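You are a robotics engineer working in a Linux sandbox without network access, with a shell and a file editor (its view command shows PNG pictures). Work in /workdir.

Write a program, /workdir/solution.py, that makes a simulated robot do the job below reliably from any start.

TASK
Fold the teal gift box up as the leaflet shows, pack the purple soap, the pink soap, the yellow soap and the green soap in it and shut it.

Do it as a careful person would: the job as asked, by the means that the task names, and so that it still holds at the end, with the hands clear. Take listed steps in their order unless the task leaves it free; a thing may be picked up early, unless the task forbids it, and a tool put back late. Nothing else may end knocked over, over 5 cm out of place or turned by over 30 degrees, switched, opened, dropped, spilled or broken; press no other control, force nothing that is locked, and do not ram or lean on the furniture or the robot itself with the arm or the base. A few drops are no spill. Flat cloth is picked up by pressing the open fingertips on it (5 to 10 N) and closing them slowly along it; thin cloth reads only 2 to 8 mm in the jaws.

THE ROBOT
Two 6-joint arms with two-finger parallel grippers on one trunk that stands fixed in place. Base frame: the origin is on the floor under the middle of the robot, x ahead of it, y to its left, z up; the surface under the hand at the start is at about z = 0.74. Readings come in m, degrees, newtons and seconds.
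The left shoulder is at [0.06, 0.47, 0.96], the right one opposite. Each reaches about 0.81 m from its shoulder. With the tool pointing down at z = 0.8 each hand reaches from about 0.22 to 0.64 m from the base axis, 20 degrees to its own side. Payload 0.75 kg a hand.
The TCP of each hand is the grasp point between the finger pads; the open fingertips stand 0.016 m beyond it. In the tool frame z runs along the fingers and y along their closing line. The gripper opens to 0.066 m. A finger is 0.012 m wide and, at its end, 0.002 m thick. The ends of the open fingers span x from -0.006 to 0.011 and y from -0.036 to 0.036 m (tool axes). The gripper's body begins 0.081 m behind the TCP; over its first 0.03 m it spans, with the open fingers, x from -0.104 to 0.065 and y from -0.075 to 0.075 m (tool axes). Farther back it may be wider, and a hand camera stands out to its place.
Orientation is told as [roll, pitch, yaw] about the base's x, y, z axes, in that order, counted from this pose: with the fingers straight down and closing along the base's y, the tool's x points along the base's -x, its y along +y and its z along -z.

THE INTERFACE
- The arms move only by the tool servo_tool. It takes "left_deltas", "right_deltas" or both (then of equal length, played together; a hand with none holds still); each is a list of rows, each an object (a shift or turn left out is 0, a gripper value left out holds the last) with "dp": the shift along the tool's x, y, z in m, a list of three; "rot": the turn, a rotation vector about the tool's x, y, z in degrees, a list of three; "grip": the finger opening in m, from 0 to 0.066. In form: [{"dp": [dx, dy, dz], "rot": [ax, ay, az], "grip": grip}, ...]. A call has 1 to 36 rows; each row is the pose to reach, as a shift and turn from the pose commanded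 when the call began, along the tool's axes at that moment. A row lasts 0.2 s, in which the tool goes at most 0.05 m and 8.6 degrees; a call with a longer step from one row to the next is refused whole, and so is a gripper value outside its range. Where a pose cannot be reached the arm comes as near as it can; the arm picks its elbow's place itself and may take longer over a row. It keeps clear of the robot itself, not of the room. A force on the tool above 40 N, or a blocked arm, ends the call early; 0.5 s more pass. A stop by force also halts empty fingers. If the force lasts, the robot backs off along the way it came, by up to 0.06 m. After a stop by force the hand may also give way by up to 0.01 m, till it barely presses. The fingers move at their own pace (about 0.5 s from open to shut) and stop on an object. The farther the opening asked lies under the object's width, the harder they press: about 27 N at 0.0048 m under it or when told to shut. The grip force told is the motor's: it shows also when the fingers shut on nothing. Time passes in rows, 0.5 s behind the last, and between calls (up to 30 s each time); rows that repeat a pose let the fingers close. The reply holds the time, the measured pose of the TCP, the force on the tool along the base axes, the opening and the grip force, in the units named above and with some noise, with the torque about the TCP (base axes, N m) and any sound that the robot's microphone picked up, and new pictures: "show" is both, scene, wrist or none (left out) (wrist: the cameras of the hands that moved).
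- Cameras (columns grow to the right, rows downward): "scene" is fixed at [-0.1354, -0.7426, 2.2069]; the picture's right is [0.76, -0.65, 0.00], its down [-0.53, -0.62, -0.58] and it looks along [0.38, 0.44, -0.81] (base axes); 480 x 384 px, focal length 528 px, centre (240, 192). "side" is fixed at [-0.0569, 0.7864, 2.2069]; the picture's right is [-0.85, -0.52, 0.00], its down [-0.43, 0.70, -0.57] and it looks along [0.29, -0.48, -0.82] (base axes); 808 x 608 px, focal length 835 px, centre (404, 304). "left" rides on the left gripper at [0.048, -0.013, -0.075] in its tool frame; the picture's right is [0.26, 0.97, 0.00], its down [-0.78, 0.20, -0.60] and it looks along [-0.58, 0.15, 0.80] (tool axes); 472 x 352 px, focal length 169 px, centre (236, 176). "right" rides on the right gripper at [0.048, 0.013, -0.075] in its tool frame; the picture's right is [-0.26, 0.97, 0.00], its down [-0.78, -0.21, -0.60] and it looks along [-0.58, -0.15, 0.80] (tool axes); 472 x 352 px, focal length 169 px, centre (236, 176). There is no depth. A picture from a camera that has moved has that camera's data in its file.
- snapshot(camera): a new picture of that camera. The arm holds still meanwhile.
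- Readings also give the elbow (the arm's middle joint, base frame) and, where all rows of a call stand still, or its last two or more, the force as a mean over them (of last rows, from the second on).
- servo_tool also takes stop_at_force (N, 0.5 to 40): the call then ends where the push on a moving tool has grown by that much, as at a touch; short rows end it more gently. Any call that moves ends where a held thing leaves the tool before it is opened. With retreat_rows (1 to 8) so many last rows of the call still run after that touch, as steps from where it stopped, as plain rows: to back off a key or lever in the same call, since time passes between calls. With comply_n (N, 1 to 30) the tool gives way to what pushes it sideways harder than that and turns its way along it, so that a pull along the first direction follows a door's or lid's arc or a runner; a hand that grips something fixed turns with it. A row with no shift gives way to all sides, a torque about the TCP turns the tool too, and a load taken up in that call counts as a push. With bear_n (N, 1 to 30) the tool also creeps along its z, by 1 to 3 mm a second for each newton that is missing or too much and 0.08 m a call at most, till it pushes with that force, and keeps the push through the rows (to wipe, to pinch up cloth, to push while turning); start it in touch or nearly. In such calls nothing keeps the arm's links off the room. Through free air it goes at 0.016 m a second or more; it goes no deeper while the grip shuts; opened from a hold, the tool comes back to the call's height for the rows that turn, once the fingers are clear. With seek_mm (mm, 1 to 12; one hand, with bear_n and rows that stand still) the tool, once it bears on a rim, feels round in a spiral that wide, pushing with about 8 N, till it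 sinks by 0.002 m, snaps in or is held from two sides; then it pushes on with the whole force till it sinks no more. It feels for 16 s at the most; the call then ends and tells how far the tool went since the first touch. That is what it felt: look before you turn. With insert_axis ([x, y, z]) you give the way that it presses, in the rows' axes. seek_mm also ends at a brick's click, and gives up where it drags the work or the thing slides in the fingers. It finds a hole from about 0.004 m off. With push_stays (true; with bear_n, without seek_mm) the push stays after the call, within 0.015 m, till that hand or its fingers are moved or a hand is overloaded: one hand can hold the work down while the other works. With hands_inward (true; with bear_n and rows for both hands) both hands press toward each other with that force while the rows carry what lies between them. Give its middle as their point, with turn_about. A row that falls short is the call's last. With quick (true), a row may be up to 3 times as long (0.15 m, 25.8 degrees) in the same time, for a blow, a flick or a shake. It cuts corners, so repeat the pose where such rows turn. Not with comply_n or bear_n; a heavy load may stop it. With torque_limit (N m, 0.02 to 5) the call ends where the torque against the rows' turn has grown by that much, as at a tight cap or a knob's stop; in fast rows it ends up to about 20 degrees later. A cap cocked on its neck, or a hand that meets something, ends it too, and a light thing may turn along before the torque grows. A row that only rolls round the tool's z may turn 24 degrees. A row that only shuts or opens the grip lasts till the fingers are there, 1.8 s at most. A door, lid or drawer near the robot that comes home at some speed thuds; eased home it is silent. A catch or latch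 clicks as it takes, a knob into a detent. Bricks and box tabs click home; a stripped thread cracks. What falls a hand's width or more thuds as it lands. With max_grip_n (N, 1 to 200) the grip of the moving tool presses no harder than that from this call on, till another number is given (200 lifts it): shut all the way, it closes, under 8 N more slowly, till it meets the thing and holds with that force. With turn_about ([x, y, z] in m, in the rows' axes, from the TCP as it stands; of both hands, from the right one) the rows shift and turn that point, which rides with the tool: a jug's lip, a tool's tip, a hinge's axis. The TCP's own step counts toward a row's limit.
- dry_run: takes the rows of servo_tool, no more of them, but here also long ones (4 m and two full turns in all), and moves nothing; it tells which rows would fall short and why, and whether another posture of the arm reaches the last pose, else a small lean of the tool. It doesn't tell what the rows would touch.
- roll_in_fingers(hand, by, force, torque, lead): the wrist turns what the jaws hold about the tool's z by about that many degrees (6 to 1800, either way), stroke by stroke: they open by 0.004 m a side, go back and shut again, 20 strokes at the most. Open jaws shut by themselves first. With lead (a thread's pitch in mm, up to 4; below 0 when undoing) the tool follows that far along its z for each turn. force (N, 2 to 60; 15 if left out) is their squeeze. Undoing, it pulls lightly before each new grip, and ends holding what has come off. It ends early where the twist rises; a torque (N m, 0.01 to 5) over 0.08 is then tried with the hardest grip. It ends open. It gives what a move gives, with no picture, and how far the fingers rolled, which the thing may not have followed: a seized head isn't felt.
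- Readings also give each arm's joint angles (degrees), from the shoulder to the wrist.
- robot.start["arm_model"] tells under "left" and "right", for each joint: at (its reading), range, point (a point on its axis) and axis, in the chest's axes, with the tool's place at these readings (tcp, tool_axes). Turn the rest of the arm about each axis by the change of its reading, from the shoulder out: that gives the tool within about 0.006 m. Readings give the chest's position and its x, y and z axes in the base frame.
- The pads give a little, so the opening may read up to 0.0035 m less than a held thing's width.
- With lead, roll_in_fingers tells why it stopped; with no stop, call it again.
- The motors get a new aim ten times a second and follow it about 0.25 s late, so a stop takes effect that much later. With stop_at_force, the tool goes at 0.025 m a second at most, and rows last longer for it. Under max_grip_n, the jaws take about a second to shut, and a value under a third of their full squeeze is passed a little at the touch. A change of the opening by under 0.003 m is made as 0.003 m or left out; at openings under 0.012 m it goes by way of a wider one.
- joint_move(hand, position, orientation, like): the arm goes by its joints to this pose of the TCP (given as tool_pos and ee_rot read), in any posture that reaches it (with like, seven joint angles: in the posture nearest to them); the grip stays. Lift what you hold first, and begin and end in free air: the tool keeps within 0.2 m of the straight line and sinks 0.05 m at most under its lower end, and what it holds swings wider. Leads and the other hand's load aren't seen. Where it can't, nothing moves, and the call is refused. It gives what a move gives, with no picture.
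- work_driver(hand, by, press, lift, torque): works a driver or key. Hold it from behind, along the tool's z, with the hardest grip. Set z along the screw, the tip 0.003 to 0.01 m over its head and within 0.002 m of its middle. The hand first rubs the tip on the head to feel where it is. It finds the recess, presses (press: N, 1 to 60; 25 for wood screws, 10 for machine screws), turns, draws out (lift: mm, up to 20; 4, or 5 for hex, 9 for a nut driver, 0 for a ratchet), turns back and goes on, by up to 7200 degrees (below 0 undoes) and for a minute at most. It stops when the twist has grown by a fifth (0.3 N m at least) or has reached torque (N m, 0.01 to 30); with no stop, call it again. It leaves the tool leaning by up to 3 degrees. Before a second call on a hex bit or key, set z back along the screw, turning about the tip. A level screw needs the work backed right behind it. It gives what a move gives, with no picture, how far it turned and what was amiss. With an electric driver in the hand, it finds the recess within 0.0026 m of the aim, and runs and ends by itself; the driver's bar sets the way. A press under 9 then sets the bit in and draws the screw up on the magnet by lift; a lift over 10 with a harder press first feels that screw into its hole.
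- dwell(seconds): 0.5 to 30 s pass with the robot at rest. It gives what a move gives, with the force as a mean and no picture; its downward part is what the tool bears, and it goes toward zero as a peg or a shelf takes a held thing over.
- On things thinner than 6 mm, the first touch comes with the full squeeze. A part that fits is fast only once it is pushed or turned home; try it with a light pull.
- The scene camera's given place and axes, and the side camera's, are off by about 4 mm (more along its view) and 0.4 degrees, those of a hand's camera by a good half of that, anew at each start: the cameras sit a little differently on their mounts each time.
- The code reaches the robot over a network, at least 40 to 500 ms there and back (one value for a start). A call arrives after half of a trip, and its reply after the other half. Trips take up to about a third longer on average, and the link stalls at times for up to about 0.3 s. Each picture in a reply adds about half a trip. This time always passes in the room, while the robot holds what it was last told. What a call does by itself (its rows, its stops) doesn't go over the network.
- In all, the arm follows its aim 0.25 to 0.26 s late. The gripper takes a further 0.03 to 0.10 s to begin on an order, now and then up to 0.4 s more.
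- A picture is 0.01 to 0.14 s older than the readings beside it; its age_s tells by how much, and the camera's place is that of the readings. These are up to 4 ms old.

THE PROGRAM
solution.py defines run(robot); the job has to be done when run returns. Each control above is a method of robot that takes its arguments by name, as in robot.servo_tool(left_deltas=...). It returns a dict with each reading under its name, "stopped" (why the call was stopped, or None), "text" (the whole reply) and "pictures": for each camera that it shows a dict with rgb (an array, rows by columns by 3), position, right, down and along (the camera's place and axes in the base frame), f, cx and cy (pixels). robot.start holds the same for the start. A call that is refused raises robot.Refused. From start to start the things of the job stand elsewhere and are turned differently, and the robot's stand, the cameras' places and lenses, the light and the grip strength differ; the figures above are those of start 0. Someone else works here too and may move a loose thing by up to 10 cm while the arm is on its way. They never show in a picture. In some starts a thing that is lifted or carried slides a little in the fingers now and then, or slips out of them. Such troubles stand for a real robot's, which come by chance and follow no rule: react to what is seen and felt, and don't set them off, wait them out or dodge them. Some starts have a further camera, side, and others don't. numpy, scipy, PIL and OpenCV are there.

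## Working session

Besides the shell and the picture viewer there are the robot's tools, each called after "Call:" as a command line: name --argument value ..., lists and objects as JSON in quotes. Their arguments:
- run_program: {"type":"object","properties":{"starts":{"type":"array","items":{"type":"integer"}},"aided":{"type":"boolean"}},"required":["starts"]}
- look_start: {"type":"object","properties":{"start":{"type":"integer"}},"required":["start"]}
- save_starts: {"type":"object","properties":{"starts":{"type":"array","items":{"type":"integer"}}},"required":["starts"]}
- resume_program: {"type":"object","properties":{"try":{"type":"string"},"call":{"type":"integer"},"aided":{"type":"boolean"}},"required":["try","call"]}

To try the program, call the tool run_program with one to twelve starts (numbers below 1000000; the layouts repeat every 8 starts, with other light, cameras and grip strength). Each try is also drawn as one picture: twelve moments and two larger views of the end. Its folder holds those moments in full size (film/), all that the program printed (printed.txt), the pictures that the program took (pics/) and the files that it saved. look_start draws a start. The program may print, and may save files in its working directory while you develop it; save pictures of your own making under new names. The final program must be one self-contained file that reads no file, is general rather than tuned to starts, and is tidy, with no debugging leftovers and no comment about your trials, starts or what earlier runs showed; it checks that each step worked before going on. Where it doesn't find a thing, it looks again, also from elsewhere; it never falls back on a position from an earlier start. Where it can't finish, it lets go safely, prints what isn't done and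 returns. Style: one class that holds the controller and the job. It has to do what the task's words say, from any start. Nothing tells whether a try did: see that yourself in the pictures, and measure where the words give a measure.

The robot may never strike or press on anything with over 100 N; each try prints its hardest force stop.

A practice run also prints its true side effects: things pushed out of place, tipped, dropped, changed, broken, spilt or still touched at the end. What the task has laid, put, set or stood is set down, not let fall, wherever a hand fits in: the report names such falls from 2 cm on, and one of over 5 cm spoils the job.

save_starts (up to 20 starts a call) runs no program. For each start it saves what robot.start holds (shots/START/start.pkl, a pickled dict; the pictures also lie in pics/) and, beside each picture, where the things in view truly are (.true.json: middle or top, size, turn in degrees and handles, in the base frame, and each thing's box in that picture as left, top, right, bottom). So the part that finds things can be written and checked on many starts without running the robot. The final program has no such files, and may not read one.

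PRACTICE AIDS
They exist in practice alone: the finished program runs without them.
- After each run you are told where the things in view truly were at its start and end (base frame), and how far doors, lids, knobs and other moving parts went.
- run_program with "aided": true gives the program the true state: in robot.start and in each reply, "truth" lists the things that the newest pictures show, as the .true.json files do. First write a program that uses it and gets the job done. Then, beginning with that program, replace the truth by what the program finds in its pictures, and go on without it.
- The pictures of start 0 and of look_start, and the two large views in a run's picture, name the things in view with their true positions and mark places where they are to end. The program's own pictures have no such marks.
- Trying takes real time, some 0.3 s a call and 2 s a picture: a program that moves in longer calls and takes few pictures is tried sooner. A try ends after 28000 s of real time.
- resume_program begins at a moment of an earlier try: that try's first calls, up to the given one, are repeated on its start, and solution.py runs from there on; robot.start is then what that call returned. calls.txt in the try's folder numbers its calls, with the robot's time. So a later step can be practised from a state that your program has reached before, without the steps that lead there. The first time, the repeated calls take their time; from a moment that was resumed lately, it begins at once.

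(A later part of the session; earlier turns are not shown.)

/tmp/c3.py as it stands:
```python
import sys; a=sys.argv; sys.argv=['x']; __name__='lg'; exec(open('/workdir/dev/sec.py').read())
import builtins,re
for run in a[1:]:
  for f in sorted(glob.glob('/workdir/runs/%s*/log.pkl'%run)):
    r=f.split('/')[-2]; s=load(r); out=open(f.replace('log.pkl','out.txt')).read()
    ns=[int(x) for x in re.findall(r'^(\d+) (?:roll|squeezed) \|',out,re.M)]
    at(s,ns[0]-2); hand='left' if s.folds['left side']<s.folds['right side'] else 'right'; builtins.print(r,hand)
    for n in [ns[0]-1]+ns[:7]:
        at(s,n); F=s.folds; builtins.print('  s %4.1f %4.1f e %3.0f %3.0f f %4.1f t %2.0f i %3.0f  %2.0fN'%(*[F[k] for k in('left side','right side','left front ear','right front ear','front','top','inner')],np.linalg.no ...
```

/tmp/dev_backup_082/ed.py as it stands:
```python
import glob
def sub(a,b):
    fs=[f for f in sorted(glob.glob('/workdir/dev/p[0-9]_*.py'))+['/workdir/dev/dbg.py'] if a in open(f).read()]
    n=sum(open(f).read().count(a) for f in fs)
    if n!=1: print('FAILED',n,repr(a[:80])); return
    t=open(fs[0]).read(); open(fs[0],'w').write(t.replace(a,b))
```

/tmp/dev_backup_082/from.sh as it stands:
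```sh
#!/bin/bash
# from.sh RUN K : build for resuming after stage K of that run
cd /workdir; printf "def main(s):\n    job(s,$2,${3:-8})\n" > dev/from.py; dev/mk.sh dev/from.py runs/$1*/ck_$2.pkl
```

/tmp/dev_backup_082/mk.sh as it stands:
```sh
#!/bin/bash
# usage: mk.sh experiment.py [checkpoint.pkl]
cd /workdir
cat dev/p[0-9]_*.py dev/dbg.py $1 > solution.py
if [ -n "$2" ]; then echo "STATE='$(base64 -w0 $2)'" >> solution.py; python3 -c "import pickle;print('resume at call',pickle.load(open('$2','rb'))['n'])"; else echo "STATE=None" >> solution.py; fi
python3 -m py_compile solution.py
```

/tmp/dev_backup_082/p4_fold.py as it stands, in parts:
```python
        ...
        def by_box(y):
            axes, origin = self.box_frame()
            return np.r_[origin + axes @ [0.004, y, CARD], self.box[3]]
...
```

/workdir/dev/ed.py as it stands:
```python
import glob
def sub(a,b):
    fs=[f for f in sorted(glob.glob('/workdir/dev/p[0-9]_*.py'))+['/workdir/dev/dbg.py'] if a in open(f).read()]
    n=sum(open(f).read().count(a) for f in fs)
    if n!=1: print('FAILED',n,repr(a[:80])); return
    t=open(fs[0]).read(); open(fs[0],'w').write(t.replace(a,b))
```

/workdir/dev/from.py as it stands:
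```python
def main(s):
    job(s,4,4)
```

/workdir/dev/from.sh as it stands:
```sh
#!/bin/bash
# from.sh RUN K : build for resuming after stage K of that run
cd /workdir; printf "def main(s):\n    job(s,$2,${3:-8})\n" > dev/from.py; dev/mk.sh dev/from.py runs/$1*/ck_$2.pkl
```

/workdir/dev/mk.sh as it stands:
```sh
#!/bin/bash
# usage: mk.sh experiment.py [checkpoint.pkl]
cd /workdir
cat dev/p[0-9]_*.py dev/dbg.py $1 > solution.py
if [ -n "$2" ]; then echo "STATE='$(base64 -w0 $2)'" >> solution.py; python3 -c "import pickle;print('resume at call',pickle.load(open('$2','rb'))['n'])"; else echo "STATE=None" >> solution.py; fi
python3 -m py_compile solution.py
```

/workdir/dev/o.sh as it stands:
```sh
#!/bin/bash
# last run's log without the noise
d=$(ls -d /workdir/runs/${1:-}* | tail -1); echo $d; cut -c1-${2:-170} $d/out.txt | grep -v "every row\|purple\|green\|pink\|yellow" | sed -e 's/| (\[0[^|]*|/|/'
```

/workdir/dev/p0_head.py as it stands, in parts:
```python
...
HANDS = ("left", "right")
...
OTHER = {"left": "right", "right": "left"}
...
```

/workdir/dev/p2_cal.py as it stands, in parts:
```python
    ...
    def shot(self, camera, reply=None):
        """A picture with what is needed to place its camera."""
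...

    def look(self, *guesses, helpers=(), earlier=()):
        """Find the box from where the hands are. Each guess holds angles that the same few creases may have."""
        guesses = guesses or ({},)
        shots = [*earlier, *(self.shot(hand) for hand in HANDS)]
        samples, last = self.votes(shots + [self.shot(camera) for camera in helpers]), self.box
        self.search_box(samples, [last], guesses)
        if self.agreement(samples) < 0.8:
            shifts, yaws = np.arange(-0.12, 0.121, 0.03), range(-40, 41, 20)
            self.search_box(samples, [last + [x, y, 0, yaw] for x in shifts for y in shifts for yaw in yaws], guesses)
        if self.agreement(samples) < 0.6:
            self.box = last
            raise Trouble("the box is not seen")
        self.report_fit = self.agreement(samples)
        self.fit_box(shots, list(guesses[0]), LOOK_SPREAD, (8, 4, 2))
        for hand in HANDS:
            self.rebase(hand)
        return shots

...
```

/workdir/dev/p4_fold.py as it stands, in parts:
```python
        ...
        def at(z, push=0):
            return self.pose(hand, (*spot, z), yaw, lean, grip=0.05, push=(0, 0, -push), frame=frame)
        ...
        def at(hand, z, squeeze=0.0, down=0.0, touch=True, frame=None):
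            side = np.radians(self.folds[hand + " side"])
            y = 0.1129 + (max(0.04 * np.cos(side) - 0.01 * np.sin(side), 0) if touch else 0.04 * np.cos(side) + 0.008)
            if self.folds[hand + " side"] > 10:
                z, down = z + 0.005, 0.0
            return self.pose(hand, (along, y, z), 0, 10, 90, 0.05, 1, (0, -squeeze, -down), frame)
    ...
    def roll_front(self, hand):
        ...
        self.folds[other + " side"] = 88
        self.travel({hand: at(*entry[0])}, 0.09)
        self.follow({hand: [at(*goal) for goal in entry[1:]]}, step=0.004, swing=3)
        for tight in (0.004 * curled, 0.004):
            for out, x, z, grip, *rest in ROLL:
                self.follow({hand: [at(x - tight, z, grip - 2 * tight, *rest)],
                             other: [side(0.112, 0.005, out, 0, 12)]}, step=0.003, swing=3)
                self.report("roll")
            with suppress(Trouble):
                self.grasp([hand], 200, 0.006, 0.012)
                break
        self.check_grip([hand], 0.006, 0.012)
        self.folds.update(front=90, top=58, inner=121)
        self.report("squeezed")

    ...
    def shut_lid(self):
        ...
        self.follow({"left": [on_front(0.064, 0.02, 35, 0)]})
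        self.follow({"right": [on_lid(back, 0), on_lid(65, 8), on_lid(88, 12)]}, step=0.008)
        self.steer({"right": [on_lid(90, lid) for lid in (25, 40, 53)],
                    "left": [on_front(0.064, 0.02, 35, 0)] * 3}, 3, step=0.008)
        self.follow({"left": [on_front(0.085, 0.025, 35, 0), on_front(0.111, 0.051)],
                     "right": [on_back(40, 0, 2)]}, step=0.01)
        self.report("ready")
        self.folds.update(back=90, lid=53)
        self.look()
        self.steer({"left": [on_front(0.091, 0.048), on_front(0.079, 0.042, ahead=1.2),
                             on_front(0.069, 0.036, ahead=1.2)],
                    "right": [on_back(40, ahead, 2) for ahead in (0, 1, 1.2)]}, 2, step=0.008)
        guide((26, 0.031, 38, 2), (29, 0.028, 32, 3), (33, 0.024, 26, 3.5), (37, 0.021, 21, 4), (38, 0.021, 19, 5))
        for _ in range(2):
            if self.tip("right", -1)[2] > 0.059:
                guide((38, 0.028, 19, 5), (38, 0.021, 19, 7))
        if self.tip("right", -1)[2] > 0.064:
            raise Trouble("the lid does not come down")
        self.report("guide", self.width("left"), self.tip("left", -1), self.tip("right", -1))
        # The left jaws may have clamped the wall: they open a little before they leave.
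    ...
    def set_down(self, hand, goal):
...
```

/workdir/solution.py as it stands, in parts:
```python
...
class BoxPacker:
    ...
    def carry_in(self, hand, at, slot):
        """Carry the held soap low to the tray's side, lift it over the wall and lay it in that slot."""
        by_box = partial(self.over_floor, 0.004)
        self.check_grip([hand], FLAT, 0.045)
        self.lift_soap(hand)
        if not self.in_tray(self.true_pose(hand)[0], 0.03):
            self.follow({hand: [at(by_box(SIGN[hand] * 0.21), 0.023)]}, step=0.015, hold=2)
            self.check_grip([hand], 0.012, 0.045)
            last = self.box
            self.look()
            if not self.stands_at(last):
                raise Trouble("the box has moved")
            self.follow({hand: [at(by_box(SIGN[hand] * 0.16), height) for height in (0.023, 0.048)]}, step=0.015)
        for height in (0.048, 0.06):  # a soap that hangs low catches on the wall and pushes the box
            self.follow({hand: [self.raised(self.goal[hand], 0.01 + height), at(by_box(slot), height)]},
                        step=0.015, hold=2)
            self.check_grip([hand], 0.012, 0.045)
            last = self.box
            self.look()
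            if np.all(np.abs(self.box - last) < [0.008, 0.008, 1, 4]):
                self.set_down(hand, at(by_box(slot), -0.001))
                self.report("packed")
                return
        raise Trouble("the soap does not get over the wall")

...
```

Call:
resume_program --try "102_start1059" --call 170 --aided true

```text
start 1059: the program ran to its end; ended at 477 s after 54 calls; force stops 0; side effects: none; picture: runs/118_start1059/film.png
truly, at the start (base frame, m): teal gift box middle [0.385, -0.019, 0.741], turned -95.0 degrees; purple soap middle [0.331, 0.287, 0.749], turned -66.0 degrees; teal gift box inside top [0.387, -0.019, 0.743], turned -95.0 degrees; pink soap middle [0.508, 0.283, 0.749], turned -134.0 degrees; yellow soap middle [0.298, -0.246, 0.749], turned -104.0 degrees; green soap middle [0.415, -0.236, 0.749], turned -58.0 degrees; teal gift box right front ear middle [0.292, -0.143, 0.741], turned to 0.0 degrees (shut 90.0, open 0.0); teal gift box left front ear middle [0.316, 0.12, 0.741], turned to 0.0 degrees (shut 90.0, open 0.0); teal gift box right side middle [0.373, -0.15, 0.741], turned to 0.0 degrees (shut 90.0, open 0.0); teal gift box left side middle [0.397, 0.113, 0.741], turned to 0.0 degrees (shut 90.0, open 0.0); teal gift box right back ear middle [0.451, -0.157, 0.741], turned to 0.0 degrees (shut 90.0, open 0.0); teal gift box front wall middle [0.305, -0.011, 0.741], turned to -0.0 degrees (shut 90.0, open 0.0); teal gift box wall top middle [0.282, -0.009, 0.741], turned to -0.0 degrees (shut 90.0, open 0.0); teal gift box left back ear middle [0.476, 0.105, 0.741], turned to 0.0 degrees (shut 90.0, open 0.0); teal gift box inner wall middle [0.258, -0.007, 0.741], turned to -0.0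 degrees (shut 90.0, open 0.0); teal gift box back wall middle [0.464, -0.026, 0.741], turned to -0.0 degrees (shut 90.0, open 0.0)
truly, at the end (base frame, m): teal gift box middle [0.39, 0.001, 0.742], turned -91.0 degrees; purple soap middle [0.331, 0.287, 0.749], turned -66.0 degrees; teal gift box inside top [0.392, 0.001, 0.743], turned -91.0 degrees; pink soap middle [0.508, 0.283, 0.749], turned -134.0 degrees; yellow soap middle [0.298, -0.246, 0.749], turned -104.0 degrees; green soap middle [0.412, -0.25, 0.749], turned -90.0 degrees; teal gift box left side middle [0.392, 0.113, 0.762], turned to 89.8 degrees (shut 90.0, open 0.0); teal gift box right side middle [0.389, -0.11, 0.762], turned to 89.8 degrees (shut 90.0, open 0.0); teal gift box left front ear middle [0.336, 0.088, 0.762], turned to 89.5 degrees (shut 90.0, open 0.0); teal gift box left back ear middle [0.449, 0.089, 0.762], turned to 84.7 degrees (shut 90.0, open 0.0); teal gift box right front ear middle [0.333, -0.084, 0.762], turned to 89.5 degrees (shut 90.0, open 0.0); teal gift box right back ear middle [0.447, -0.088, 0.762], turned to 85.0 degrees (shut 90.0, open 0.0); teal gift box wall top middle [0.334, 0.002, 0.782], turned to 93.2 degrees (shut 90.0, open 0.0); teal gift box inner wall middle [0.338, 0.002, 0.762], turned to 85.7 degrees (shut 90.0, open 0.0); teal gift box front wall middle [0.331, 0.002, 0.762], turned to 89.3 degrees (shut 90.0, open 0.0); teal gift box left lid wing middle [0.549, 0.121, 0.742], turned to 0.3 degrees (shut 90.0, open 0.0)
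truly, parts that move: teal gift box right front ear turns from 90 (shut) to 0 (open) degrees: 0 at the start, 0 to 143.3 on the way, 89.5 at the end; teal gift box left front ear turns from 90 (shut) to 0 (open) degrees: 0 at the start, 0 to 142.8 on the way, 89.5 at the end; teal gift box right side turns from 90 (shut) to 0 (open) degrees: 0 at the start, -0.1 to 130.3 on the way, 89.8 at the end; teal gift box left side turns from 90 (shut) to 0 (open) degrees: 0 at the start, -0.1 to 128.4 on the way, 89.8 at the end; teal gift box right back ear turns from 90 (shut) to 0 (open) degrees: 0 at the start, 0 to 143.8 on the way, 85 at the end; teal gift box front wall turns from 90 (shut) to 0 (open) degrees: -0 at the start, -10 to 92.6 on the way, 89.3 at the end; teal gift box wall top turns from 90 (shut) to 0 (open) degrees: -0 at the start, -2.8 to 94 on the way, 93.2 at the end; teal gift box left back ear turns from 90 (shut) to 0 (open) degrees: 0 at the start, 0 to 143.4 on the way, 84.7 at the end
SUMMARY done 5 calls 224 back=-0 front=89 inner=86 lbe=85 lfe=90 ls=90 lw=0 lid=0 rbe=85 rfe=90 rs=90 rw=1 top=93 tuck=0
```

```bash
cd /workdir; python3 /tmp/c3.py 102_start1059 118;  dev/from.sh 102_start1060 4 4
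```

```text
102_start1059 left
  s 76.2 87.9 e  98 113 f 91.7 t 34 i  34  11N [-29.  50.  58.] [-4.  1. 11.]
  s 76.8 82.5 e 100 111 f 92.5 t 35 i  34  14N [-28.  49.  57.] [-7.  6. 10.]
  s 77.7 82.3 e  98 106 f 92.1 t 30 i  64  24N [-27.  49.  47.] [-12.  13.  16.]
  s 79.2 82.6 e  94  98 f 91.4 t 23 i  87  19N [-25.  46.  39.] [-8.  8. 16.]
  s 80.8 84.0 e  93  95 f 90.9 t 26 i  95  20N [-27.  45.  33.] [-6.  6. 18.]
  s 82.6 86.7 e  89  89 f 88.9 t 28 i 109  21N [-35.  45.  30.] [-7.  7. 18.]
  s 84.9 88.3 e  90  90 f 89.5 t 35 i 117  22N [-42.  44.  29.] [ 4. -3. 21.]
  s 86.5 88.5 e  90  90 f 90.6 t 47 i 124  16N [-48.  45.  26.] [ 1. -4. 16.]
118_start1059 left
  s 76.1 88.1 e  98 113 f 91.8 t 33 i  35  11N [-29.  51.  58.] [-4.  0. 10.]
  s 76.9 79.6 e 100 104 f 92.6 t 35 i  35  11N [-28.  50.  56.] [-5.  4.  9.]
  s 77.8 79.5 e  98 100 f 92.1 t 29 i  65  24N [-27.  50.  47.] [-11.  14.  17.]
  s 79.5 81.3 e  94  97 f 91.3 t 24 i  88  20N [-26.  47.  38.] [-7.  9. 17.]
  s 80.9 83.8 e  93  95 f 91.0 t 28 i  95  18N [-28.  47.  33.] [-4.  4. 17.]
  s 82.7 86.9 e  89  89 f 88.9 t 28 i 109  18N [-35.  46.  29.] [-4.  3. 17.]
  s 84.0 88.2 e  89  90 f 89.3 t 32 i 115  21N [-40.  46.  29.] [ 6. -4. 20.]
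  s 86.4 88.4 e  90  90 f 90.6 t 45 i 125  16N [-48.  46.  25.] [-2.  1. 16.]
resume at call 225
```

Call:
resume_program --try "102_start1060" --call 225 --aided true

```text
start 1060: the program ran to its end; ended at 591 s after 58 calls; force stops 2, the hardest at 40 N; side effects: none; picture: runs/119_start1060/film.png
truly, at the start (base frame, m): teal gift box middle [0.387, 0.028, 0.741], turned -59.0 degrees; purple soap middle [0.434, 0.323, 0.749], turned -83.0 degrees; teal gift box inside top [0.388, 0.029, 0.743], turned -59.0 degrees; pink soap middle [0.551, 0.316, 0.749], turned -103.0 degrees; yellow soap middle [0.508, -0.168, 0.749], turned -112.0 degrees; green soap middle [0.603, -0.264, 0.749], turned -54.0 degrees; teal gift box left back ear middle [0.385, 0.182, 0.741], turned to 0.0 degrees (shut 90.0, open 0.0); teal gift box left side middle [0.318, 0.141, 0.741], turned to 0.0 degrees (shut 90.0, open 0.0); teal gift box left lid wing middle [0.457, 0.214, 0.741], turned to 0.0 degrees (shut 90.0, open 0.0); teal gift box left front ear middle [0.249, 0.098, 0.741], turned to -0.0 degrees (shut 90.0, open 0.0); teal gift box back wall middle [0.455, 0.07, 0.741], turned to -0.0 degrees (shut 90.0, open 0.0); teal gift box lid middle [0.518, 0.108, 0.741], turned to -0.0 degrees (shut 90.0, open 0.0); teal gift box front wall middle [0.319, -0.014, 0.741], turned to -0.0 degrees (shut 90.0, open 0.0); teal gift box lid flap middle [0.578, 0.145, 0.741], turned to 0.0 degrees (shut 90.0, open 0.0); teal gift box wall top middle [0.298, -0.026, 0.741], turned to -0.0 degrees (shut 90.0, open 0.0); teal gift box inner wall middle [0.278, -0.038, 0.741], turned to -0.0 degrees (shut 90.0, open 0.0)
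truly, at the end (base frame, m): teal gift box middle [0.391, 0.006, 0.742], turned -89.0 degrees; purple soap middle [0.434, 0.323, 0.749], turned -83.0 degrees; teal gift box inside top [0.393, 0.006, 0.743], turned -89.0 degrees; pink soap middle [0.551, 0.316, 0.749], turned -103.0 degrees; yellow soap middle [0.499, -0.247, 0.749], turned -90.0 degrees; green soap middle [0.603, -0.264, 0.749], turned -54.0 degrees; teal gift box left side middle [0.389, 0.118, 0.762], turned to 89.7 degrees (shut 90.0, open 0.0); teal gift box right side middle [0.392, -0.106, 0.762], turned to 89.7 degrees (shut 90.0, open 0.0); teal gift box left front ear middle [0.334, 0.091, 0.762], turned to 89.5 degrees (shut 90.0, open 0.0); teal gift box left back ear middle [0.447, 0.095, 0.762], turned to 85.5 degrees (shut 90.0, open 0.0); teal gift box right front ear middle [0.336, -0.081, 0.762], turned to 89.5 degrees (shut 90.0, open 0.0); teal gift box right back ear middle [0.45, -0.081, 0.762], turned to 84.5 degrees (shut 90.0, open 0.0); teal gift box wall top middle [0.335, 0.005, 0.782], turned to 92.3 degrees (shut 90.0, open 0.0); teal gift box inner wall middle [0.339, 0.005, 0.762], turned to 86.7 degrees (shut 90.0, open 0.0); teal gift box front wall middle [0.332, 0.005, 0.762], turned to 89.3 degrees (shut 90.0, open 0.0); teal gift box right lid wing middle [0.549, -0.114, 0.742], turned to 0.5 degrees (shut 90.0, open 0.0)
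truly, parts that move: teal gift box left back ear turns from 90 (shut) to 0 (open) degrees: 0 at the start, -3.1 to 145 on the way, 85.5 at the end; teal gift box left side turns from 90 (shut) to 0 (open) degrees: 0 at the start, 0 to 135.8 on the way, 89.7 at the end; teal gift box left lid wing turns from 90 (shut) to 0 (open) degrees: 0 at the start, 0 to 0.4 on the way, 0.4 at the end; teal gift box left front ear turns from 90 (shut) to 0 (open) degrees: -0 at the start, -2.5 to 138.7 on the way, 89.5 at the end; teal gift box back wall turns from 90 (shut) to 0 (open) degrees: -0 at the start, -0.1 to 0.5 on the way, 0 at the end; teal gift box lid turns from 90 (shut) to 0 (open) degrees: -0 at the start, -0 to 0.2 on the way, 0 at the end; teal gift box front wall turns from 90 (shut) to 0 (open) degrees: -0 at the start, -3.9 to 92.1 on the way, 89.3 at the end; teal gift box lid flap turns from 90 (shut) to 0 (open) degrees: 0 at the start, 0 to 0 on the way, 0 at the end
SUMMARY done 5 calls 283 back=0 front=89 inner=87 lbe=86 lfe=90 ls=90 lw=0 lid=0 rbe=84 rfe=90 rs=90 rw=0 top=92 tuck=0
```

```bash
cd /workdir; python3 /tmp/c3.py 102_start1060 119
```

```text
102_start1060 left
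  s 80.8 88.5 e 101 111 f 91.6 t 56 i  12  10N [-31.  55.  56.] [-4. -0.  9.]
  s 81.3 82.9 e 102 107 f 92.1 t 58 i  12  16N [-30.  55.  55.] [-9.  9.  9.]
  s 82.3 82.7 e 101 104 f 91.9 t 55 i  39  21N [-28.  54.  46.] [-11.  10.  14.]
  s 82.7 83.6 e  98 102 f 91.6 t 47 i  59  22N [-27.  52.  40.] [-9.  8. 18.]
  s 83.9 84.9 e  92  92 f 89.6 t 49 i  87  10N [-32.  54.  26.] [-3.  3.  9.]
  s 86.0 87.3 e  89  89 f 88.7 t 52 i 105   8N [-41.  55.  18.] [ 4. -4.  6.]
  s 87.3 87.9 e  90  90 f 89.9 t 53 i 118   3N [-48.  56.  13.] [-0.  1.  3.]
  s 87.4 88.0 e  90  90 f 90.7 t 58 i 121   4N [-53.  56.  12.] [-0.  1.  4.]
119_start1060 left
  s 80.9 88.7 e 101 110 f 91.6 t 57 i  12   9N [-33.  55.  55.] [-2. -0.  9.]
  s 81.2 81.0 e 102 103 f 92.1 t 57 i  12  13N [-33.  55.  55.] [-5.  7. 10.]
  s 81.5 81.4 e 100 102 f 92.0 t 51 i  41  24N [-31.  55.  47.] [-10.  13.  18.]
  s 81.8 82.3 e  97  98 f 91.4 t 40 i  72  19N [-29.  51.  39.] [-7.  7. 16.]
  s 83.7 84.8 e  89  89 f 87.6 t 48 i  90  10N [-31.  55.  25.] [-4.  4.  8.]
  s 85.8 87.2 e  89  89 f 88.5 t 50 i 104   5N [-39.  56.  19.] [-1.  1.  5.]
  s 87.2 88.2 e  90  90 f 90.1 t 53 i 118   5N [-48.  56.  14.] [-0.  2.  4.]
  s 87.3 88.3 e  90  90 f 90.7 t 58 i 121   7N [-53.  56.  14.] [ 4. -4.  4.]
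```

```bash
cd /workdir; grep -c stopped runs/119_start1060/out.txt; grep -n -B3 -A2 "stopped in" runs/102_start1060/out.txt | cut -c1-190 | head -40; dev/o.sh 119 | tail -22
```

```text
3
27-69 app:start_side a0.99 mv [ 0 -1  0] err [-2.6  2.3  0. ] 
28-  > 70 every row is in reach
29-  > 74 every row is in reach
30:  > 75 stopped in row 9 (right hand): the force on the tool passed its limit at 40 N (the readings are from after the stop); the commanded pose is now the measured one
31:start side: the arm was stopped in row 9 (right hand): the force on the tool passed its limit at 40 N (the readings are from after the stop); the commanded pose is now the measured one
32-  > 77 every row is in reach
33-  > 80 every row is in reach
--
39-92 app:start_side a0.99 mv [1 0 0] err [-1.6  2.5 -0.1] 
40-  > 93 every row is in reach
41-  > 97 every row is in reach
42:  > 98 stopped in row 9 (right hand): the force on the tool passed its limit at 40 N (the readings are from after the stop); the commanded pose is now the measured one
43:start side: the arm was stopped in row 9 (right hand): the force on the tool passed its limit at 40 N (the readings are from after the stop); the commanded pose is now the measured one
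44-  > 100 every row is in reach
45-106 ins:fold a0.99 mv [-2 -2  0] err [-1.3  2.1  0.1] rs=2~1(0.0) rfe=0~3(0.0)
--
116-246 roll | inner=39 rfe=104 top=55 | ([0.395, 0.002, 0.741], -2.0, 0) | err L [ 1 -1  6] R [-1 -3 -1] Ft 1.1 -0.6
117-247 roll | inner=59 lfe=98 rfe=102 top=47 | ([0.395, 0.002, 0.741], -2.0, 0) | err L [ 5 -3 12] R [ 0 -3 -1] Ft 0.5 -1.0
118-248 roll | front=90 inner=87 lfe=92 ls=84 rfe=92 rs=85 | ([0.395, 0.002, 0.741], -2.0, 0) | err L [ 9 -1  7] R [ 0 -3 -1] Ft -0.2 -1.0
119:  > 249 stopped in row 3 (left hand): the held thing left the tool; the commanded pose is now the measured one
120-250 roll | inner=105 lfe=89 ls=86 rfe=89 rs=87 top=52 | ([0.394, 0.003, 0.741], -1.0, 0) | err L [7 0 3] R [ 1 -1 -1] Ft -0.2 -1.1
121:  > 251 stopped in row 3 (left hand): the held thing left the tool; the commanded pose is now the measured one
122:  > 252 stopped in row 1 (left hand): the held thing left the tool; the commanded pose is now the measured one
123-253 roll | inner=118 | ([0.39, 0.005, 0.741], 1.0, 0) | err L [2 2 0] R [ 0  1 -1] Ft -0.4 -1.0
124-254 squeezed | inner=121 top=58 | ([0.391, 0.005, 0.741], 0.0, 0) | err L [1 3 0] R [ 0  1 -1] Ft -0.2 -1.1
253 roll | front=90 inner=118 top=53 | err L [3 2 2] R [0 1 0] Ft -0.3 -0.9
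254 squeezed | inner=121 top=58 | err L [2 2 1] R [1 1 0] Ft -0.2 -1.0
260 app:press_top a0.92 mv [ 3 -1  0] err [-0.9 -0.8  0.7] 
262 press 10.0 [-9.6, -11.0, 24.7] [-0.0483  0.0748  0.0482]
263 press 13.715366570434998 [-3.9, -7.5, 28.6] [-0.048   0.0746  0.0478]
264 press 16.63916480862018 [-5.1, -6.9, 28.7] [-0.0479  0.0747  0.0473]
265 press 19.4705716273884 [-9.8, -10.5, 30.0] [-0.0478  0.0747  0.047 ]
266 pressed | inner=106 ls=88 top=75 | err L [1 3 0] R [ 4 -4  5] Ft -0.3 -1.1
  > 267 heard: click, click
267 dragged | inner=101 top=80 | err L [ 1  3 -1] R [ 4 -4  4] Ft -1.2 -1.1
268 dragged | inner=99 top=82 | err L [ 1  3 -1] R [ 4 -4  4] Ft -1.0 -1.1
269 dragged | inner=96 rs=89 top=84 | err L [ 1  4 -1] R [ 4 -4  4] Ft -1.0 -1.1
271 released | inner=90 top=90 | err L [-4  2 -4] R [ 4 -4  3] Ft -0.4 -1.1
274 app:press_top a0.94 mv [-1  3  1] err [-1.   0.9  0.3] 
276 press 10.0 [-9.7, 11.7, 24.7] [-0.052   0.0737  0.0454]
277 press 13.499155189992708 [-5.6, 8.1, 27.8] [-0.0519  0.0738  0.0453]
278 press 16.65437618899587 [-2.9, 3.6, 30.3] [-0.0517  0.0738  0.0452]
279 press 18.99894797140953 [-7.8, 8.9, 33.3] [-0.0517  0.0737  0.0452]
280 pressed | inner=87 top=94 | err L [0 3 3] R [ 5 -4  2] Ft -0.2 -1.2
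283 ins:fold a0.98 mv [-2  0 -1] err [-2.9  0.8 -0. ] front=90~1(89.3) top=115~6(92.3) inner=75~6(86.7) ls=89~2(89.7) rs=92~2(89.7)
== ck 5 call 283 t 590.7
SUMMARY done 5 calls 283 back=0 front=89 inner=87 lbe=86 lfe=90 ls=90 lw=0 lid=0 rbe=84 rfe=90 rs=90 rw=0 top=92 tuck=0
```

```bash
cd /workdir; dev/from.sh 108_start123460 7 7; sed -i 's/for height in (0.048, 0.06):/for height in (0.037, 0.06):/; s/for height in (0.023, 0.048)\]/for height in (0.023, 0.037)]/' solution.py; grep -n "0.037" solution.py | cut -c1-140
```

```text
resume at call 322
61:BEHIND_CURL = ((-0.035, 0.03, OPEN, 6), (0.008, 0.037, OPEN, 6, 1.5), (0.002, 0.066, OPEN, 31, 1.5),
1498:            self.follow({hand: [at(by_box(SIGN[hand] * 0.16), height) for height in (0.023, 0.037)]}, step=0.015)
1499:        for height in (0.037, 0.06):  # a soap that hangs low catches on the wall and pushes the box
```

Call:
resume_program --try "108_start123460" --call 322 --aided true

```text
start 123460: the program ran to its end; ended at 1132 s after 229 calls; force stops 0; side effects: none; picture: runs/120_start123460/film.png
truly, at the start (base frame, m): teal gift box middle [0.387, 0.028, 0.741], turned -59.0 degrees; purple soap middle [0.434, 0.323, 0.749], turned -83.0 degrees; teal gift box inside top [0.388, 0.029, 0.743], turned -59.0 degrees; pink soap middle [0.551, 0.316, 0.749], turned -103.0 degrees; yellow soap middle [0.508, -0.168, 0.749], turned -112.0 degrees; green soap middle [0.603, -0.264, 0.749], turned -54.0 degrees; teal gift box left side middle [0.318, 0.141, 0.741], turned to 0.0 degrees (shut 90.0, open 0.0); teal gift box inner wall middle [0.278, -0.038, 0.741], turned to -0.0 degrees (shut 90.0, open 0.0); teal gift box wall top middle [0.298, -0.026, 0.741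], turned to -0.0 degrees (shut 90.0, open 0.0); teal gift box left back ear middle [0.385, 0.182, 0.741], turned to 0.0 degrees (shut 90.0, open 0.0); teal gift box front wall middle [0.319, -0.014, 0.741], turned to -0.0 degrees (shut 90.0, open 0.0); teal gift box left front ear middle [0.249, 0.098, 0.741], turned to -0.0 degrees (shut 90.0, open 0.0); teal gift box right front ear middle [0.386, -0.127, 0.741], turned to 0.0 degrees (shut 90.0, open 0.0); teal gift box left lid wing middle [0.457, 0.214, 0.741], turned to 0.0 degrees (shut 90.0, open 0.0); teal gift box back wall middle [0.455, 0.07, 0.741], turned to -0.0 degrees (shut 90.0, open 0.0); teal gift box right side middle [0.456, -0.085, 0.741], turned to 0.0 degrees (shut 90.0, open 0.0)
truly, at the end (base frame, m): teal gift box middle [0.356, 0.002, 0.741], turned -89.0 degrees; purple soap middle [0.358, 0.025, 0.752], turned -89.0 degrees; teal gift box inside top [0.358, 0.002, 0.743], turned -89.0 degrees; pink soap middle [0.362, 0.075, 0.752], turned -89.0 degrees; yellow soap middle [0.365, -0.022, 0.752], turned -89.0 degrees; green soap middle [0.365, -0.07, 0.752], turned -89.0 degrees; teal gift box right lid wing middle [0.476, -0.102, 0.82], turned to 97.0 degrees (shut 90.0, open 0.0); teal gift box left lid wing middle [0.473, 0.109, 0.82], turned to 95.2 degrees (shut 90.0, open 0.0); teal gift box right side middle [0.358, -0.11, 0.762], turned to 88.4 degrees (shut 90.0, open 0.0); teal gift box left side middle [0.355, 0.114, 0.762], turned to 88.5 degrees (shut 90.0, open 0.0); teal gift box right back ear middle [0.415, -0.086, 0.762], turned to 85.6 degrees (shut 90.0, open 0.0); teal gift box left back ear middle [0.413, 0.091, 0.762], turned to 85.4 degrees (shut 90.0, open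 0.0); teal gift box right front ear middle [0.302, -0.085, 0.763], turned to 89.5 degrees (shut 90.0, open 0.0); teal gift box left front ear middle [0.299, 0.087, 0.763], turned to 89.5 degrees (shut 90.0, open 0.0); teal gift box lid flap middle [0.517, 0.004, 0.861], turned to 64.5 degrees (shut 90.0, open 0.0); teal gift box lid middle [0.483, 0.004, 0.808], turned to 0.0 degrees (shut 90.0, open 0.0)
truly, parts that move: teal gift box left side turns from 90 (shut) to 0 (open) degrees: 0 at the start, -0.1 to 128.2 on the way, 88.5 at the end; teal gift box inner wall turns from 90 (shut) to 0 (open) degrees: -0 at the start, -0 to 123.3 on the way, 98.7 at the end; teal gift box wall top turns from 90 (shut) to 0 (open) degrees: -0 at the start, -0.1 to 94.1 on the way, 80.1 at the end; teal gift box left back ear turns from 90 (shut) to 0 (open) degrees: 0 at the start, 0 to 144.7 on the way, 85.4 at the end; teal gift box front wall turns from 90 (shut) to 0 (open) degrees: -0 at the start, -3.6 to 92.4 on the way, 89.4 at the end; teal gift box left front ear turns from 90 (shut) to 0 (open) degrees: -0 at the start, -0 to 144.5 on the way, 89.5 at the end; teal gift box right front ear turns from 90 (shut) to 0 (open) degrees: 0 at the start, 0 to 142 on the way, 89.5 at the end; teal gift box left lid wing turns from 90 (shut) to 0 (open) degrees: 0 at the start, 0 to 159.9 on the way, 95.2 at the end
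pack soap: the left hand holds 0.0 mm
pack soap: the left hand holds 0.0 mm
pack soap: the right hand cannot reach [0.358 0.079 0.825]
SUMMARY done 8 calls 551 back=44 front=89 inner=99 lbe=85 lfe=90 ls=88 lw=95 lid=0 rbe=86 rfe=90 rs=88 rw=97 top=80 tuck=64
```

```bash
cd /workdir; cut -c1-170 runs/120*/out.txt | grep -v "every row"
```

```text
325 app:take_tray a0.98 mv [-2 -1  0] err [-1.2  1.6 -0.6] 
332 ins:move_tray a0.93 mv [ 2 -1  0] err [-1.3  1.6 -0.1] 
338 filled {}
340 purple 0.61 [0.4395 0.316  0.7394 6.    ] err [ 7  0 -1]
  > 344 stopped in row 9 (left hand): the held thing left the tool; the commanded pose is now the measured one
pack soap: the left hand holds 0.0 mm
352 ins:pack a0.95 mv [0 0 0] err [-1.8  1.7 -0.3] 
354 purple 0.33 [ 0.3893  0.264   0.7394 57.375 ] err [ 6 18 53]
357 purple 0.41 [0.389  0.2408 0.7394 6.    ] err [ 5 -5  2]
358 filled {}
360 purple 0.61 [0.388  0.245  0.7394 4.5   ] err [ 4 -1  0]
  > 363 stopped in row 3 (left hand): the held thing left the tool; the commanded pose is now the measured one
pack soap: the left hand holds 0.0 mm
372 ins:pack a0.95 mv [1 0 0] err [-0.9  1.4 -0.3] 
374 purple 0.35 [  0.3848   0.2608   0.7394 -67.5   ] err [  2  16 -72]
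377 purple 0.39 [0.389  0.24   0.7394 0.    ] err [ 6 -5 -4]
378 filled {}
380 purple 0.62 [0.388  0.2445 0.7394 1.5   ] err [ 5 -1 -2]
386 car:pack_soap a0.96 mv [0 0 0] err [-0.8  1.5 -0.2] 
390 car:pack_soap a0.98 mv [  1 -48   1] err [-3.   2.3 -0. ] 
393 car:pack_soap a0.98 mv [0 0 0] err [-2.6  1.8 -0.2] 
396 packed | back=45 lbe=86 lid=0 top=84 | ([0.36, -0.044, 0.741], 2.0, 0) | err L [ 2 -1  0] R [-3 -1 -4] Ft -0.1 0.3
399 ins:pack a0.97 mv [0 0 0] err [-2.5  1.6 -0.1] 
402 app:take_tray a0.97 mv [0 0 0] err [-2.4  1.2  0.1] 
409 ins:move_tray a0.96 mv [ 0 -1  0] err [-1.8  1.2  0. ] 
411 purple 0.59 [0.356  0.0225 0.7394 0.    ] err [ 0  1 -1]
415 filled {0.0245: 'purple'}
417 pink 0.67 [  0.555    0.305    0.7394 -13.5   ] err [ 5 -4  0]
423 car:pack_soap a0.96 mv [0 0 0] err [-1.9  1.2  0.1] 
427 car:pack_soap a0.96 mv [  0 -56  -1] err [-2.   1.7 -0.6] 
430 car:pack_soap a0.85 mv [-1  1  0] err [-3.1  2.5 -0.1] 
433 packed | inner=96 | ([0.355, -0.047, 0.741], 1.0, 0) | err L [ 3 -2 -3] R [-1  1 -2] Ft -0.3 0.7
436 ins:pack a0.95 mv [0 3 0] err [-2.3  1.6 -0.2] 
439 app:take_tray a0.92 mv [0 0 0] err [-2.2  1.7 -0.1] 
446 ins:move_tray a0.94 mv [ 0 -1  0] err [-1.5  1.2 -0.1] 
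448 purple 0.60 [ 0.355   0.0255  0.7395 -6.    ] err [-1  4 -7]
448 pink 0.45 [0.3598 0.071  0.7395 2.25  ] err [1 0 1]
452 filled {0.073: 'pink', 0.0245: 'purple'}
454 yellow 0.71 [ 0.498  -0.247   0.7395  0.75  ] err [-4  1  0]
460 car:pack_soap a0.94 mv [3 0 0] err [1.5 0.9 0.2] 
464 car:pack_soap a0.94 mv [  1 105   0] err [1.3 0.2 0.5] 
pack soap: the right hand cannot reach [0.358 0.079 0.825]
476 ins:pack a0.95 mv [-1  2  0] err [0.7 1.5 0.1] 
479 app:take_tray a0.90 mv [0 0 0] err [ 0.5  1.8 -0.3] 
486 ins:move_tray a0.95 mv [ 4 -2  0] err [-1.6  1.5 -0. ] 
488 purple 0.59 [0.359  0.023  0.7395 0.    ] err [ 0  3 -1]
488 pink 0.45 [ 0.363   0.071   0.7395 -1.5   ] err [ 0  0 -2]
488 yellow 0.60 [ 0.358  -0.251   0.7395  1.5   ] err [-4 -1  0]
492 filled {0.073: 'pink', 0.0245: 'purple'}
494 yellow 0.70 [ 0.3585 -0.248   0.7395  0.    ] err [-3  2 -1]
500 car:pack_soap a0.93 mv [2 0 0] err [ 0.6  1.5 -0.1] 
504 car:pack_soap a0.71 mv [-1 -1  0] err [0.  0.4 0.3] 
507 packed | inner=98 top=81 | ([0.359, 0.004, 0.741], 1.0, 0) | err L [-3  0 -4] R [ 3  0 -1] Ft -0.0 0.1
510 ins:pack a0.88 mv [-1  1  0] err [-1.1  1.4  0. ] 
512 purple 0.43 [0.3598 0.0225 0.7395 0.75  ] err [1 2 0]
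512 pink 0.46 [0.364  0.07   0.7395 5.625 ] err [ 1 -1  5]
512 yellow 0.62 [ 0.3668 -0.024   0.7395  3.    ] err [0 4 3]
516 filled {0.073: 'pink', -0.0245: 'yellow', 0.0245: 'purple'}
518 green 0.51 [ 0.601  -0.216   0.7395 39.    ] err [-2  1  3]
520 green 0.62 [ 0.601  -0.217   0.7395 36.75  ] err [-2  0  1]
526 car:pack_soap a0.92 mv [1 0 0] err [0.2 1.3 0.1] 
530 car:pack_soap a0.70 mv [ 2 58  1] err [-0.4  1.   0.8] 
533 car:pack_soap a0.73 mv [ 1 -1  0] err [ 0.4 -0.1  0.3] 
536 packed |  | ([0.361, 0.061, 0.741], 1.0, 0) | err L [-1  0 -6] R [ 3  1 -3] Ft 0.3 0.1
539 ins:pack a0.86 mv [ 0  0 -1] err [ 0.5  1.4 -0. ] 
542 app:take_tray a0.84 mv [0 0 0] err [ 0.4  1.5 -0.3] 
549 ins:move_tray a0.86 mv [ 2 -3  0] err [-1.3  1.7 -0.2] 
551 purple 0.52 [ 0.357   0.02    0.7395 -1.5   ] err [ 0  2 -2]
551 pink 0.45 [ 0.3615  0.068   0.7395 -1.5   ] err [ 1  0 -2]
551 yellow 0.42 [ 0.363  -0.026   0.7395  3.    ] err [-1  3  2]
551 green 0.38 [ 0.3615 -0.076   0.7395 -0.75  ] err [-2  1 -2]
551 filled {0.073: 'pink', -0.0245: 'yellow', -0.073: 'green', 0.0245: 'purple'}
== ck 8 call 551 t 1131.3
SUMMARY done 8 calls 551 back=44 front=89 inner=99 lbe=85 lfe=90 ls=88 lw=95 lid=0 rbe=86 rfe=90 rs=88 rw=97 top=80 tuck=64
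```

```bash
cd /workdir/dev; python3 - <<'EOF'
from ed import sub
sub('def look(self, *guesses, helpers=(), earlier=()):','def look(self, *guesses, hands=HANDS, helpers=(), earlier=()):')
sub('shots = [*earlier, *(self.shot(hand) for hand in HANDS)]','shots = [*earlier, *(self.shot(hand) for hand in hands)]')
sub('''            self.look()
            if np.all(np.abs(self.box - last) < [0.008, 0.008, 1, 4]):
                self.set_down(hand, at(by_box(slot), -0.001))
''','''            with suppress(Trouble):
                self.look(hands=[OTHER[hand]])
            if np.all(np.abs(self.box - last) < [0.009, 0.009, 1, 5]):
                self.box = last
                self.set_down(hand, at(by_box(slot), -0.001))
''')
EOF
cd ..; dev/from.sh 102_start1073 7 7
```

```text
resume at call 350
```

Call:
resume_program --try "102_start1073" --call 350 --aided true

```text
start 1073: the program ran to its end; ended at 957 s after 104 calls; force stops 0; side effects: none; picture: runs/121_start1073/film.png
truly, at the start (base frame, m): teal gift box middle [0.38, 0.002, 0.741], turned -94.0 degrees; purple soap middle [0.305, 0.281, 0.749], turned -85.0 degrees; teal gift box inside top [0.382, 0.001, 0.743], turned -94.0 degrees; pink soap middle [0.574, 0.206, 0.749], turned -94.0 degrees; yellow soap middle [0.306, -0.218, 0.749], turned -99.0 degrees; green soap middle [0.549, -0.213, 0.749], turned -49.0 degrees; teal gift box right side middle [0.371, -0.13, 0.741], turned to 0.0 degrees (shut 90.0, open 0.0); teal gift box right front ear middle [0.29, -0.124, 0.741], turned to 0.0 degrees (shut 90.0, open 0.0); teal gift box front wall middle [0.301, 0.007, 0.741], turned to -0.0 degrees (shut 90.0, open 0.0); teal gift box right back ear middle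 [0.45, -0.136, 0.741], turned to 0.0 degrees (shut 90.0, open 0.0); teal gift box wall top middle [0.277, 0.009, 0.741], turned to -0.0 degrees (shut 90.0, open 0.0); teal gift box left front ear middle [0.309, 0.139, 0.741], turned to 0.0 degrees (shut 90.0, open 0.0); teal gift box inner wall middle [0.254, 0.011, 0.741], turned to -0.0 degrees (shut 90.0, open 0.0); teal gift box left side middle [0.39, 0.133, 0.741], turned to 0.0 degrees (shut 90.0, open 0.0); teal gift box back wall middle [0.46, -0.004, 0.741], turned to -0.0 degrees (shut 90.0, open 0.0); teal gift box left back ear middle [0.469, 0.127, 0.741], turned to 0.0 degrees (shut 90.0, open 0.0)
truly, at the end (base frame, m): teal gift box middle [0.35, 0.001, 0.741], turned -93.0 degrees; purple soap middle [0.358, 0.025, 0.752], turned -95.0 degrees; teal gift box inside top [0.351, 0.001, 0.743], turned -93.0 degrees; pink soap middle [0.357, 0.075, 0.752], turned -92.0 degrees; yellow soap middle [0.349, -0.021, 0.752], turned -93.0 degrees; green soap middle [0.346, -0.071, 0.752], turned -92.0 degrees; teal gift box right lid wing middle [0.463, -0.109, 0.821], turned to 100.3 degrees (shut 90.0, open 0.0); teal gift box left lid wing middle [0.472, 0.1, 0.821], turned to 97.5 degrees (shut 90.0, open 0.0); teal gift box left side middle [0.355, 0.113, 0.762], turned to 88.9 degrees (shut 90.0, open 0.0); teal gift box right side middle [0.344, -0.111, 0.762], turned to 88.5 degrees (shut 90.0, open 0.0); teal gift box left back ear middle [0.412, 0.087, 0.762], turned to 84.9 degrees (shut 90.0, open 0.0); teal gift box right back ear middle [0.403, -0.091, 0.762], turned to 84.8 degrees (shut 90.0, open 0.0); teal gift box left front ear middle [0.298, 0.09, 0.762], turned to 89.5 degrees (shut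 90.0, open 0.0); teal gift box right front ear middle [0.29, -0.083, 0.763], turned to 89.5 degrees (shut 90.0, open 0.0); teal gift box lid flap middle [0.511, -0.007, 0.863], turned to 57.6 degrees (shut 90.0, open 0.0); teal gift box lid middle [0.476, -0.005, 0.809], turned to 0.0 degrees (shut 90.0, open 0.0)
truly, parts that move: teal gift box right side turns from 90 (shut) to 0 (open) degrees: 0 at the start, -0.1 to 132.6 on the way, 88.5 at the end; teal gift box right front ear turns from 90 (shut) to 0 (open) degrees: 0 at the start, 0 to 142.4 on the way, 89.5 at the end; teal gift box front wall turns from 90 (shut) to 0 (open) degrees: -0 at the start, -8.1 to 92.4 on the way, 89.3 at the end; teal gift box right back ear turns from 90 (shut) to 0 (open) degrees: 0 at the start, 0 to 143.3 on the way, 84.8 at the end; teal gift box wall top turns from 90 (shut) to 0 (open) degrees: -0 at the start, -2 to 94 on the way, 84 at the end; teal gift box left front ear turns from 90 (shut) to 0 (open) degrees: 0 at the start, 0 to 143.1 on the way, 89.5 at the end; teal gift box inner wall turns from 90 (shut) to 0 (open) degrees: -0 at the start, -4.9 to 122.9 on the way, 94.9 at the end; teal gift box left side turns from 90 (shut) to 0 (open) degrees: 0 at the start, -0.1 to 129.1 on the way, 88.9 at the end
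SUMMARY done 8 calls 454 back=45 front=89 inner=95 lbe=85 lfe=90 ls=89 lw=98 lid=0 rbe=85 rfe=90 rs=88 rw=100 top=84 tuck=58
```

```bash
cd /workdir; cut -c1-170 runs/121*/out.txt | grep  "car:\|packed\|pack s\|filled\|stopped"
```

```text
366 filled {}
374 car:pack_soap a0.97 mv [1 0 0] err [-0.6 -1.5 -0.3] 
377 car:pack_soap a0.96 mv [1 0 0] err [ 0.2 -1.1 -0.5] 
380 packed | back=45 inner=95 lbe=86 lid=0 top=84 | ([0.352, -0.003, 0.741], -2.0, 0) | err L [-1  0 -2] R [ 0 -1 -4] Ft -0.2 -0.7
389 filled {0.0245: 'purple'}
397 car:pack_soap a0.97 mv [1 0 0] err [-0.4 -1.3 -0.4] 
400 car:pack_soap a0.96 mv [0 0 0] err [-0.6 -1.5 -0.5] 
403 packed |  | ([0.35, 0.002, 0.741], -3.0, 0) | err L [-1 -1 -3] R [-2  0 -3] Ft -0.0 -0.4
412 filled {0.0245: 'purple', 0.073: 'pink'}
420 car:pack_soap a0.95 mv [1 1 0] err [-0.7 -0.7 -0.2] 
423 car:pack_soap a0.82 mv [ 0 -1  0] err [-0.4 -1.1  0. ] 
426 packed |  | ([0.35, 0.002, 0.741], -3.0, 0) | err L [ 0  2 -3] R [-1  0 -2] Ft -0.6 -0.2
435 filled {-0.0245: 'yellow', 0.0245: 'purple', 0.073: 'pink'}
443 car:pack_soap a0.91 mv [1 0 0] err [-0.8 -1.5  0.2] 
446 car:pack_soap a0.80 mv [0 0 0] err [-0.8 -0.9  0. ] 
449 packed |  | ([0.35, 0.001, 0.741], -3.0, 0) | err L [-3  2 -3] R [-1  1  0] Ft -0.4 -0.1
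454 filled {-0.0245: 'yellow', 0.0245: 'purple', -0.073: 'green', 0.073: 'pink'}
```

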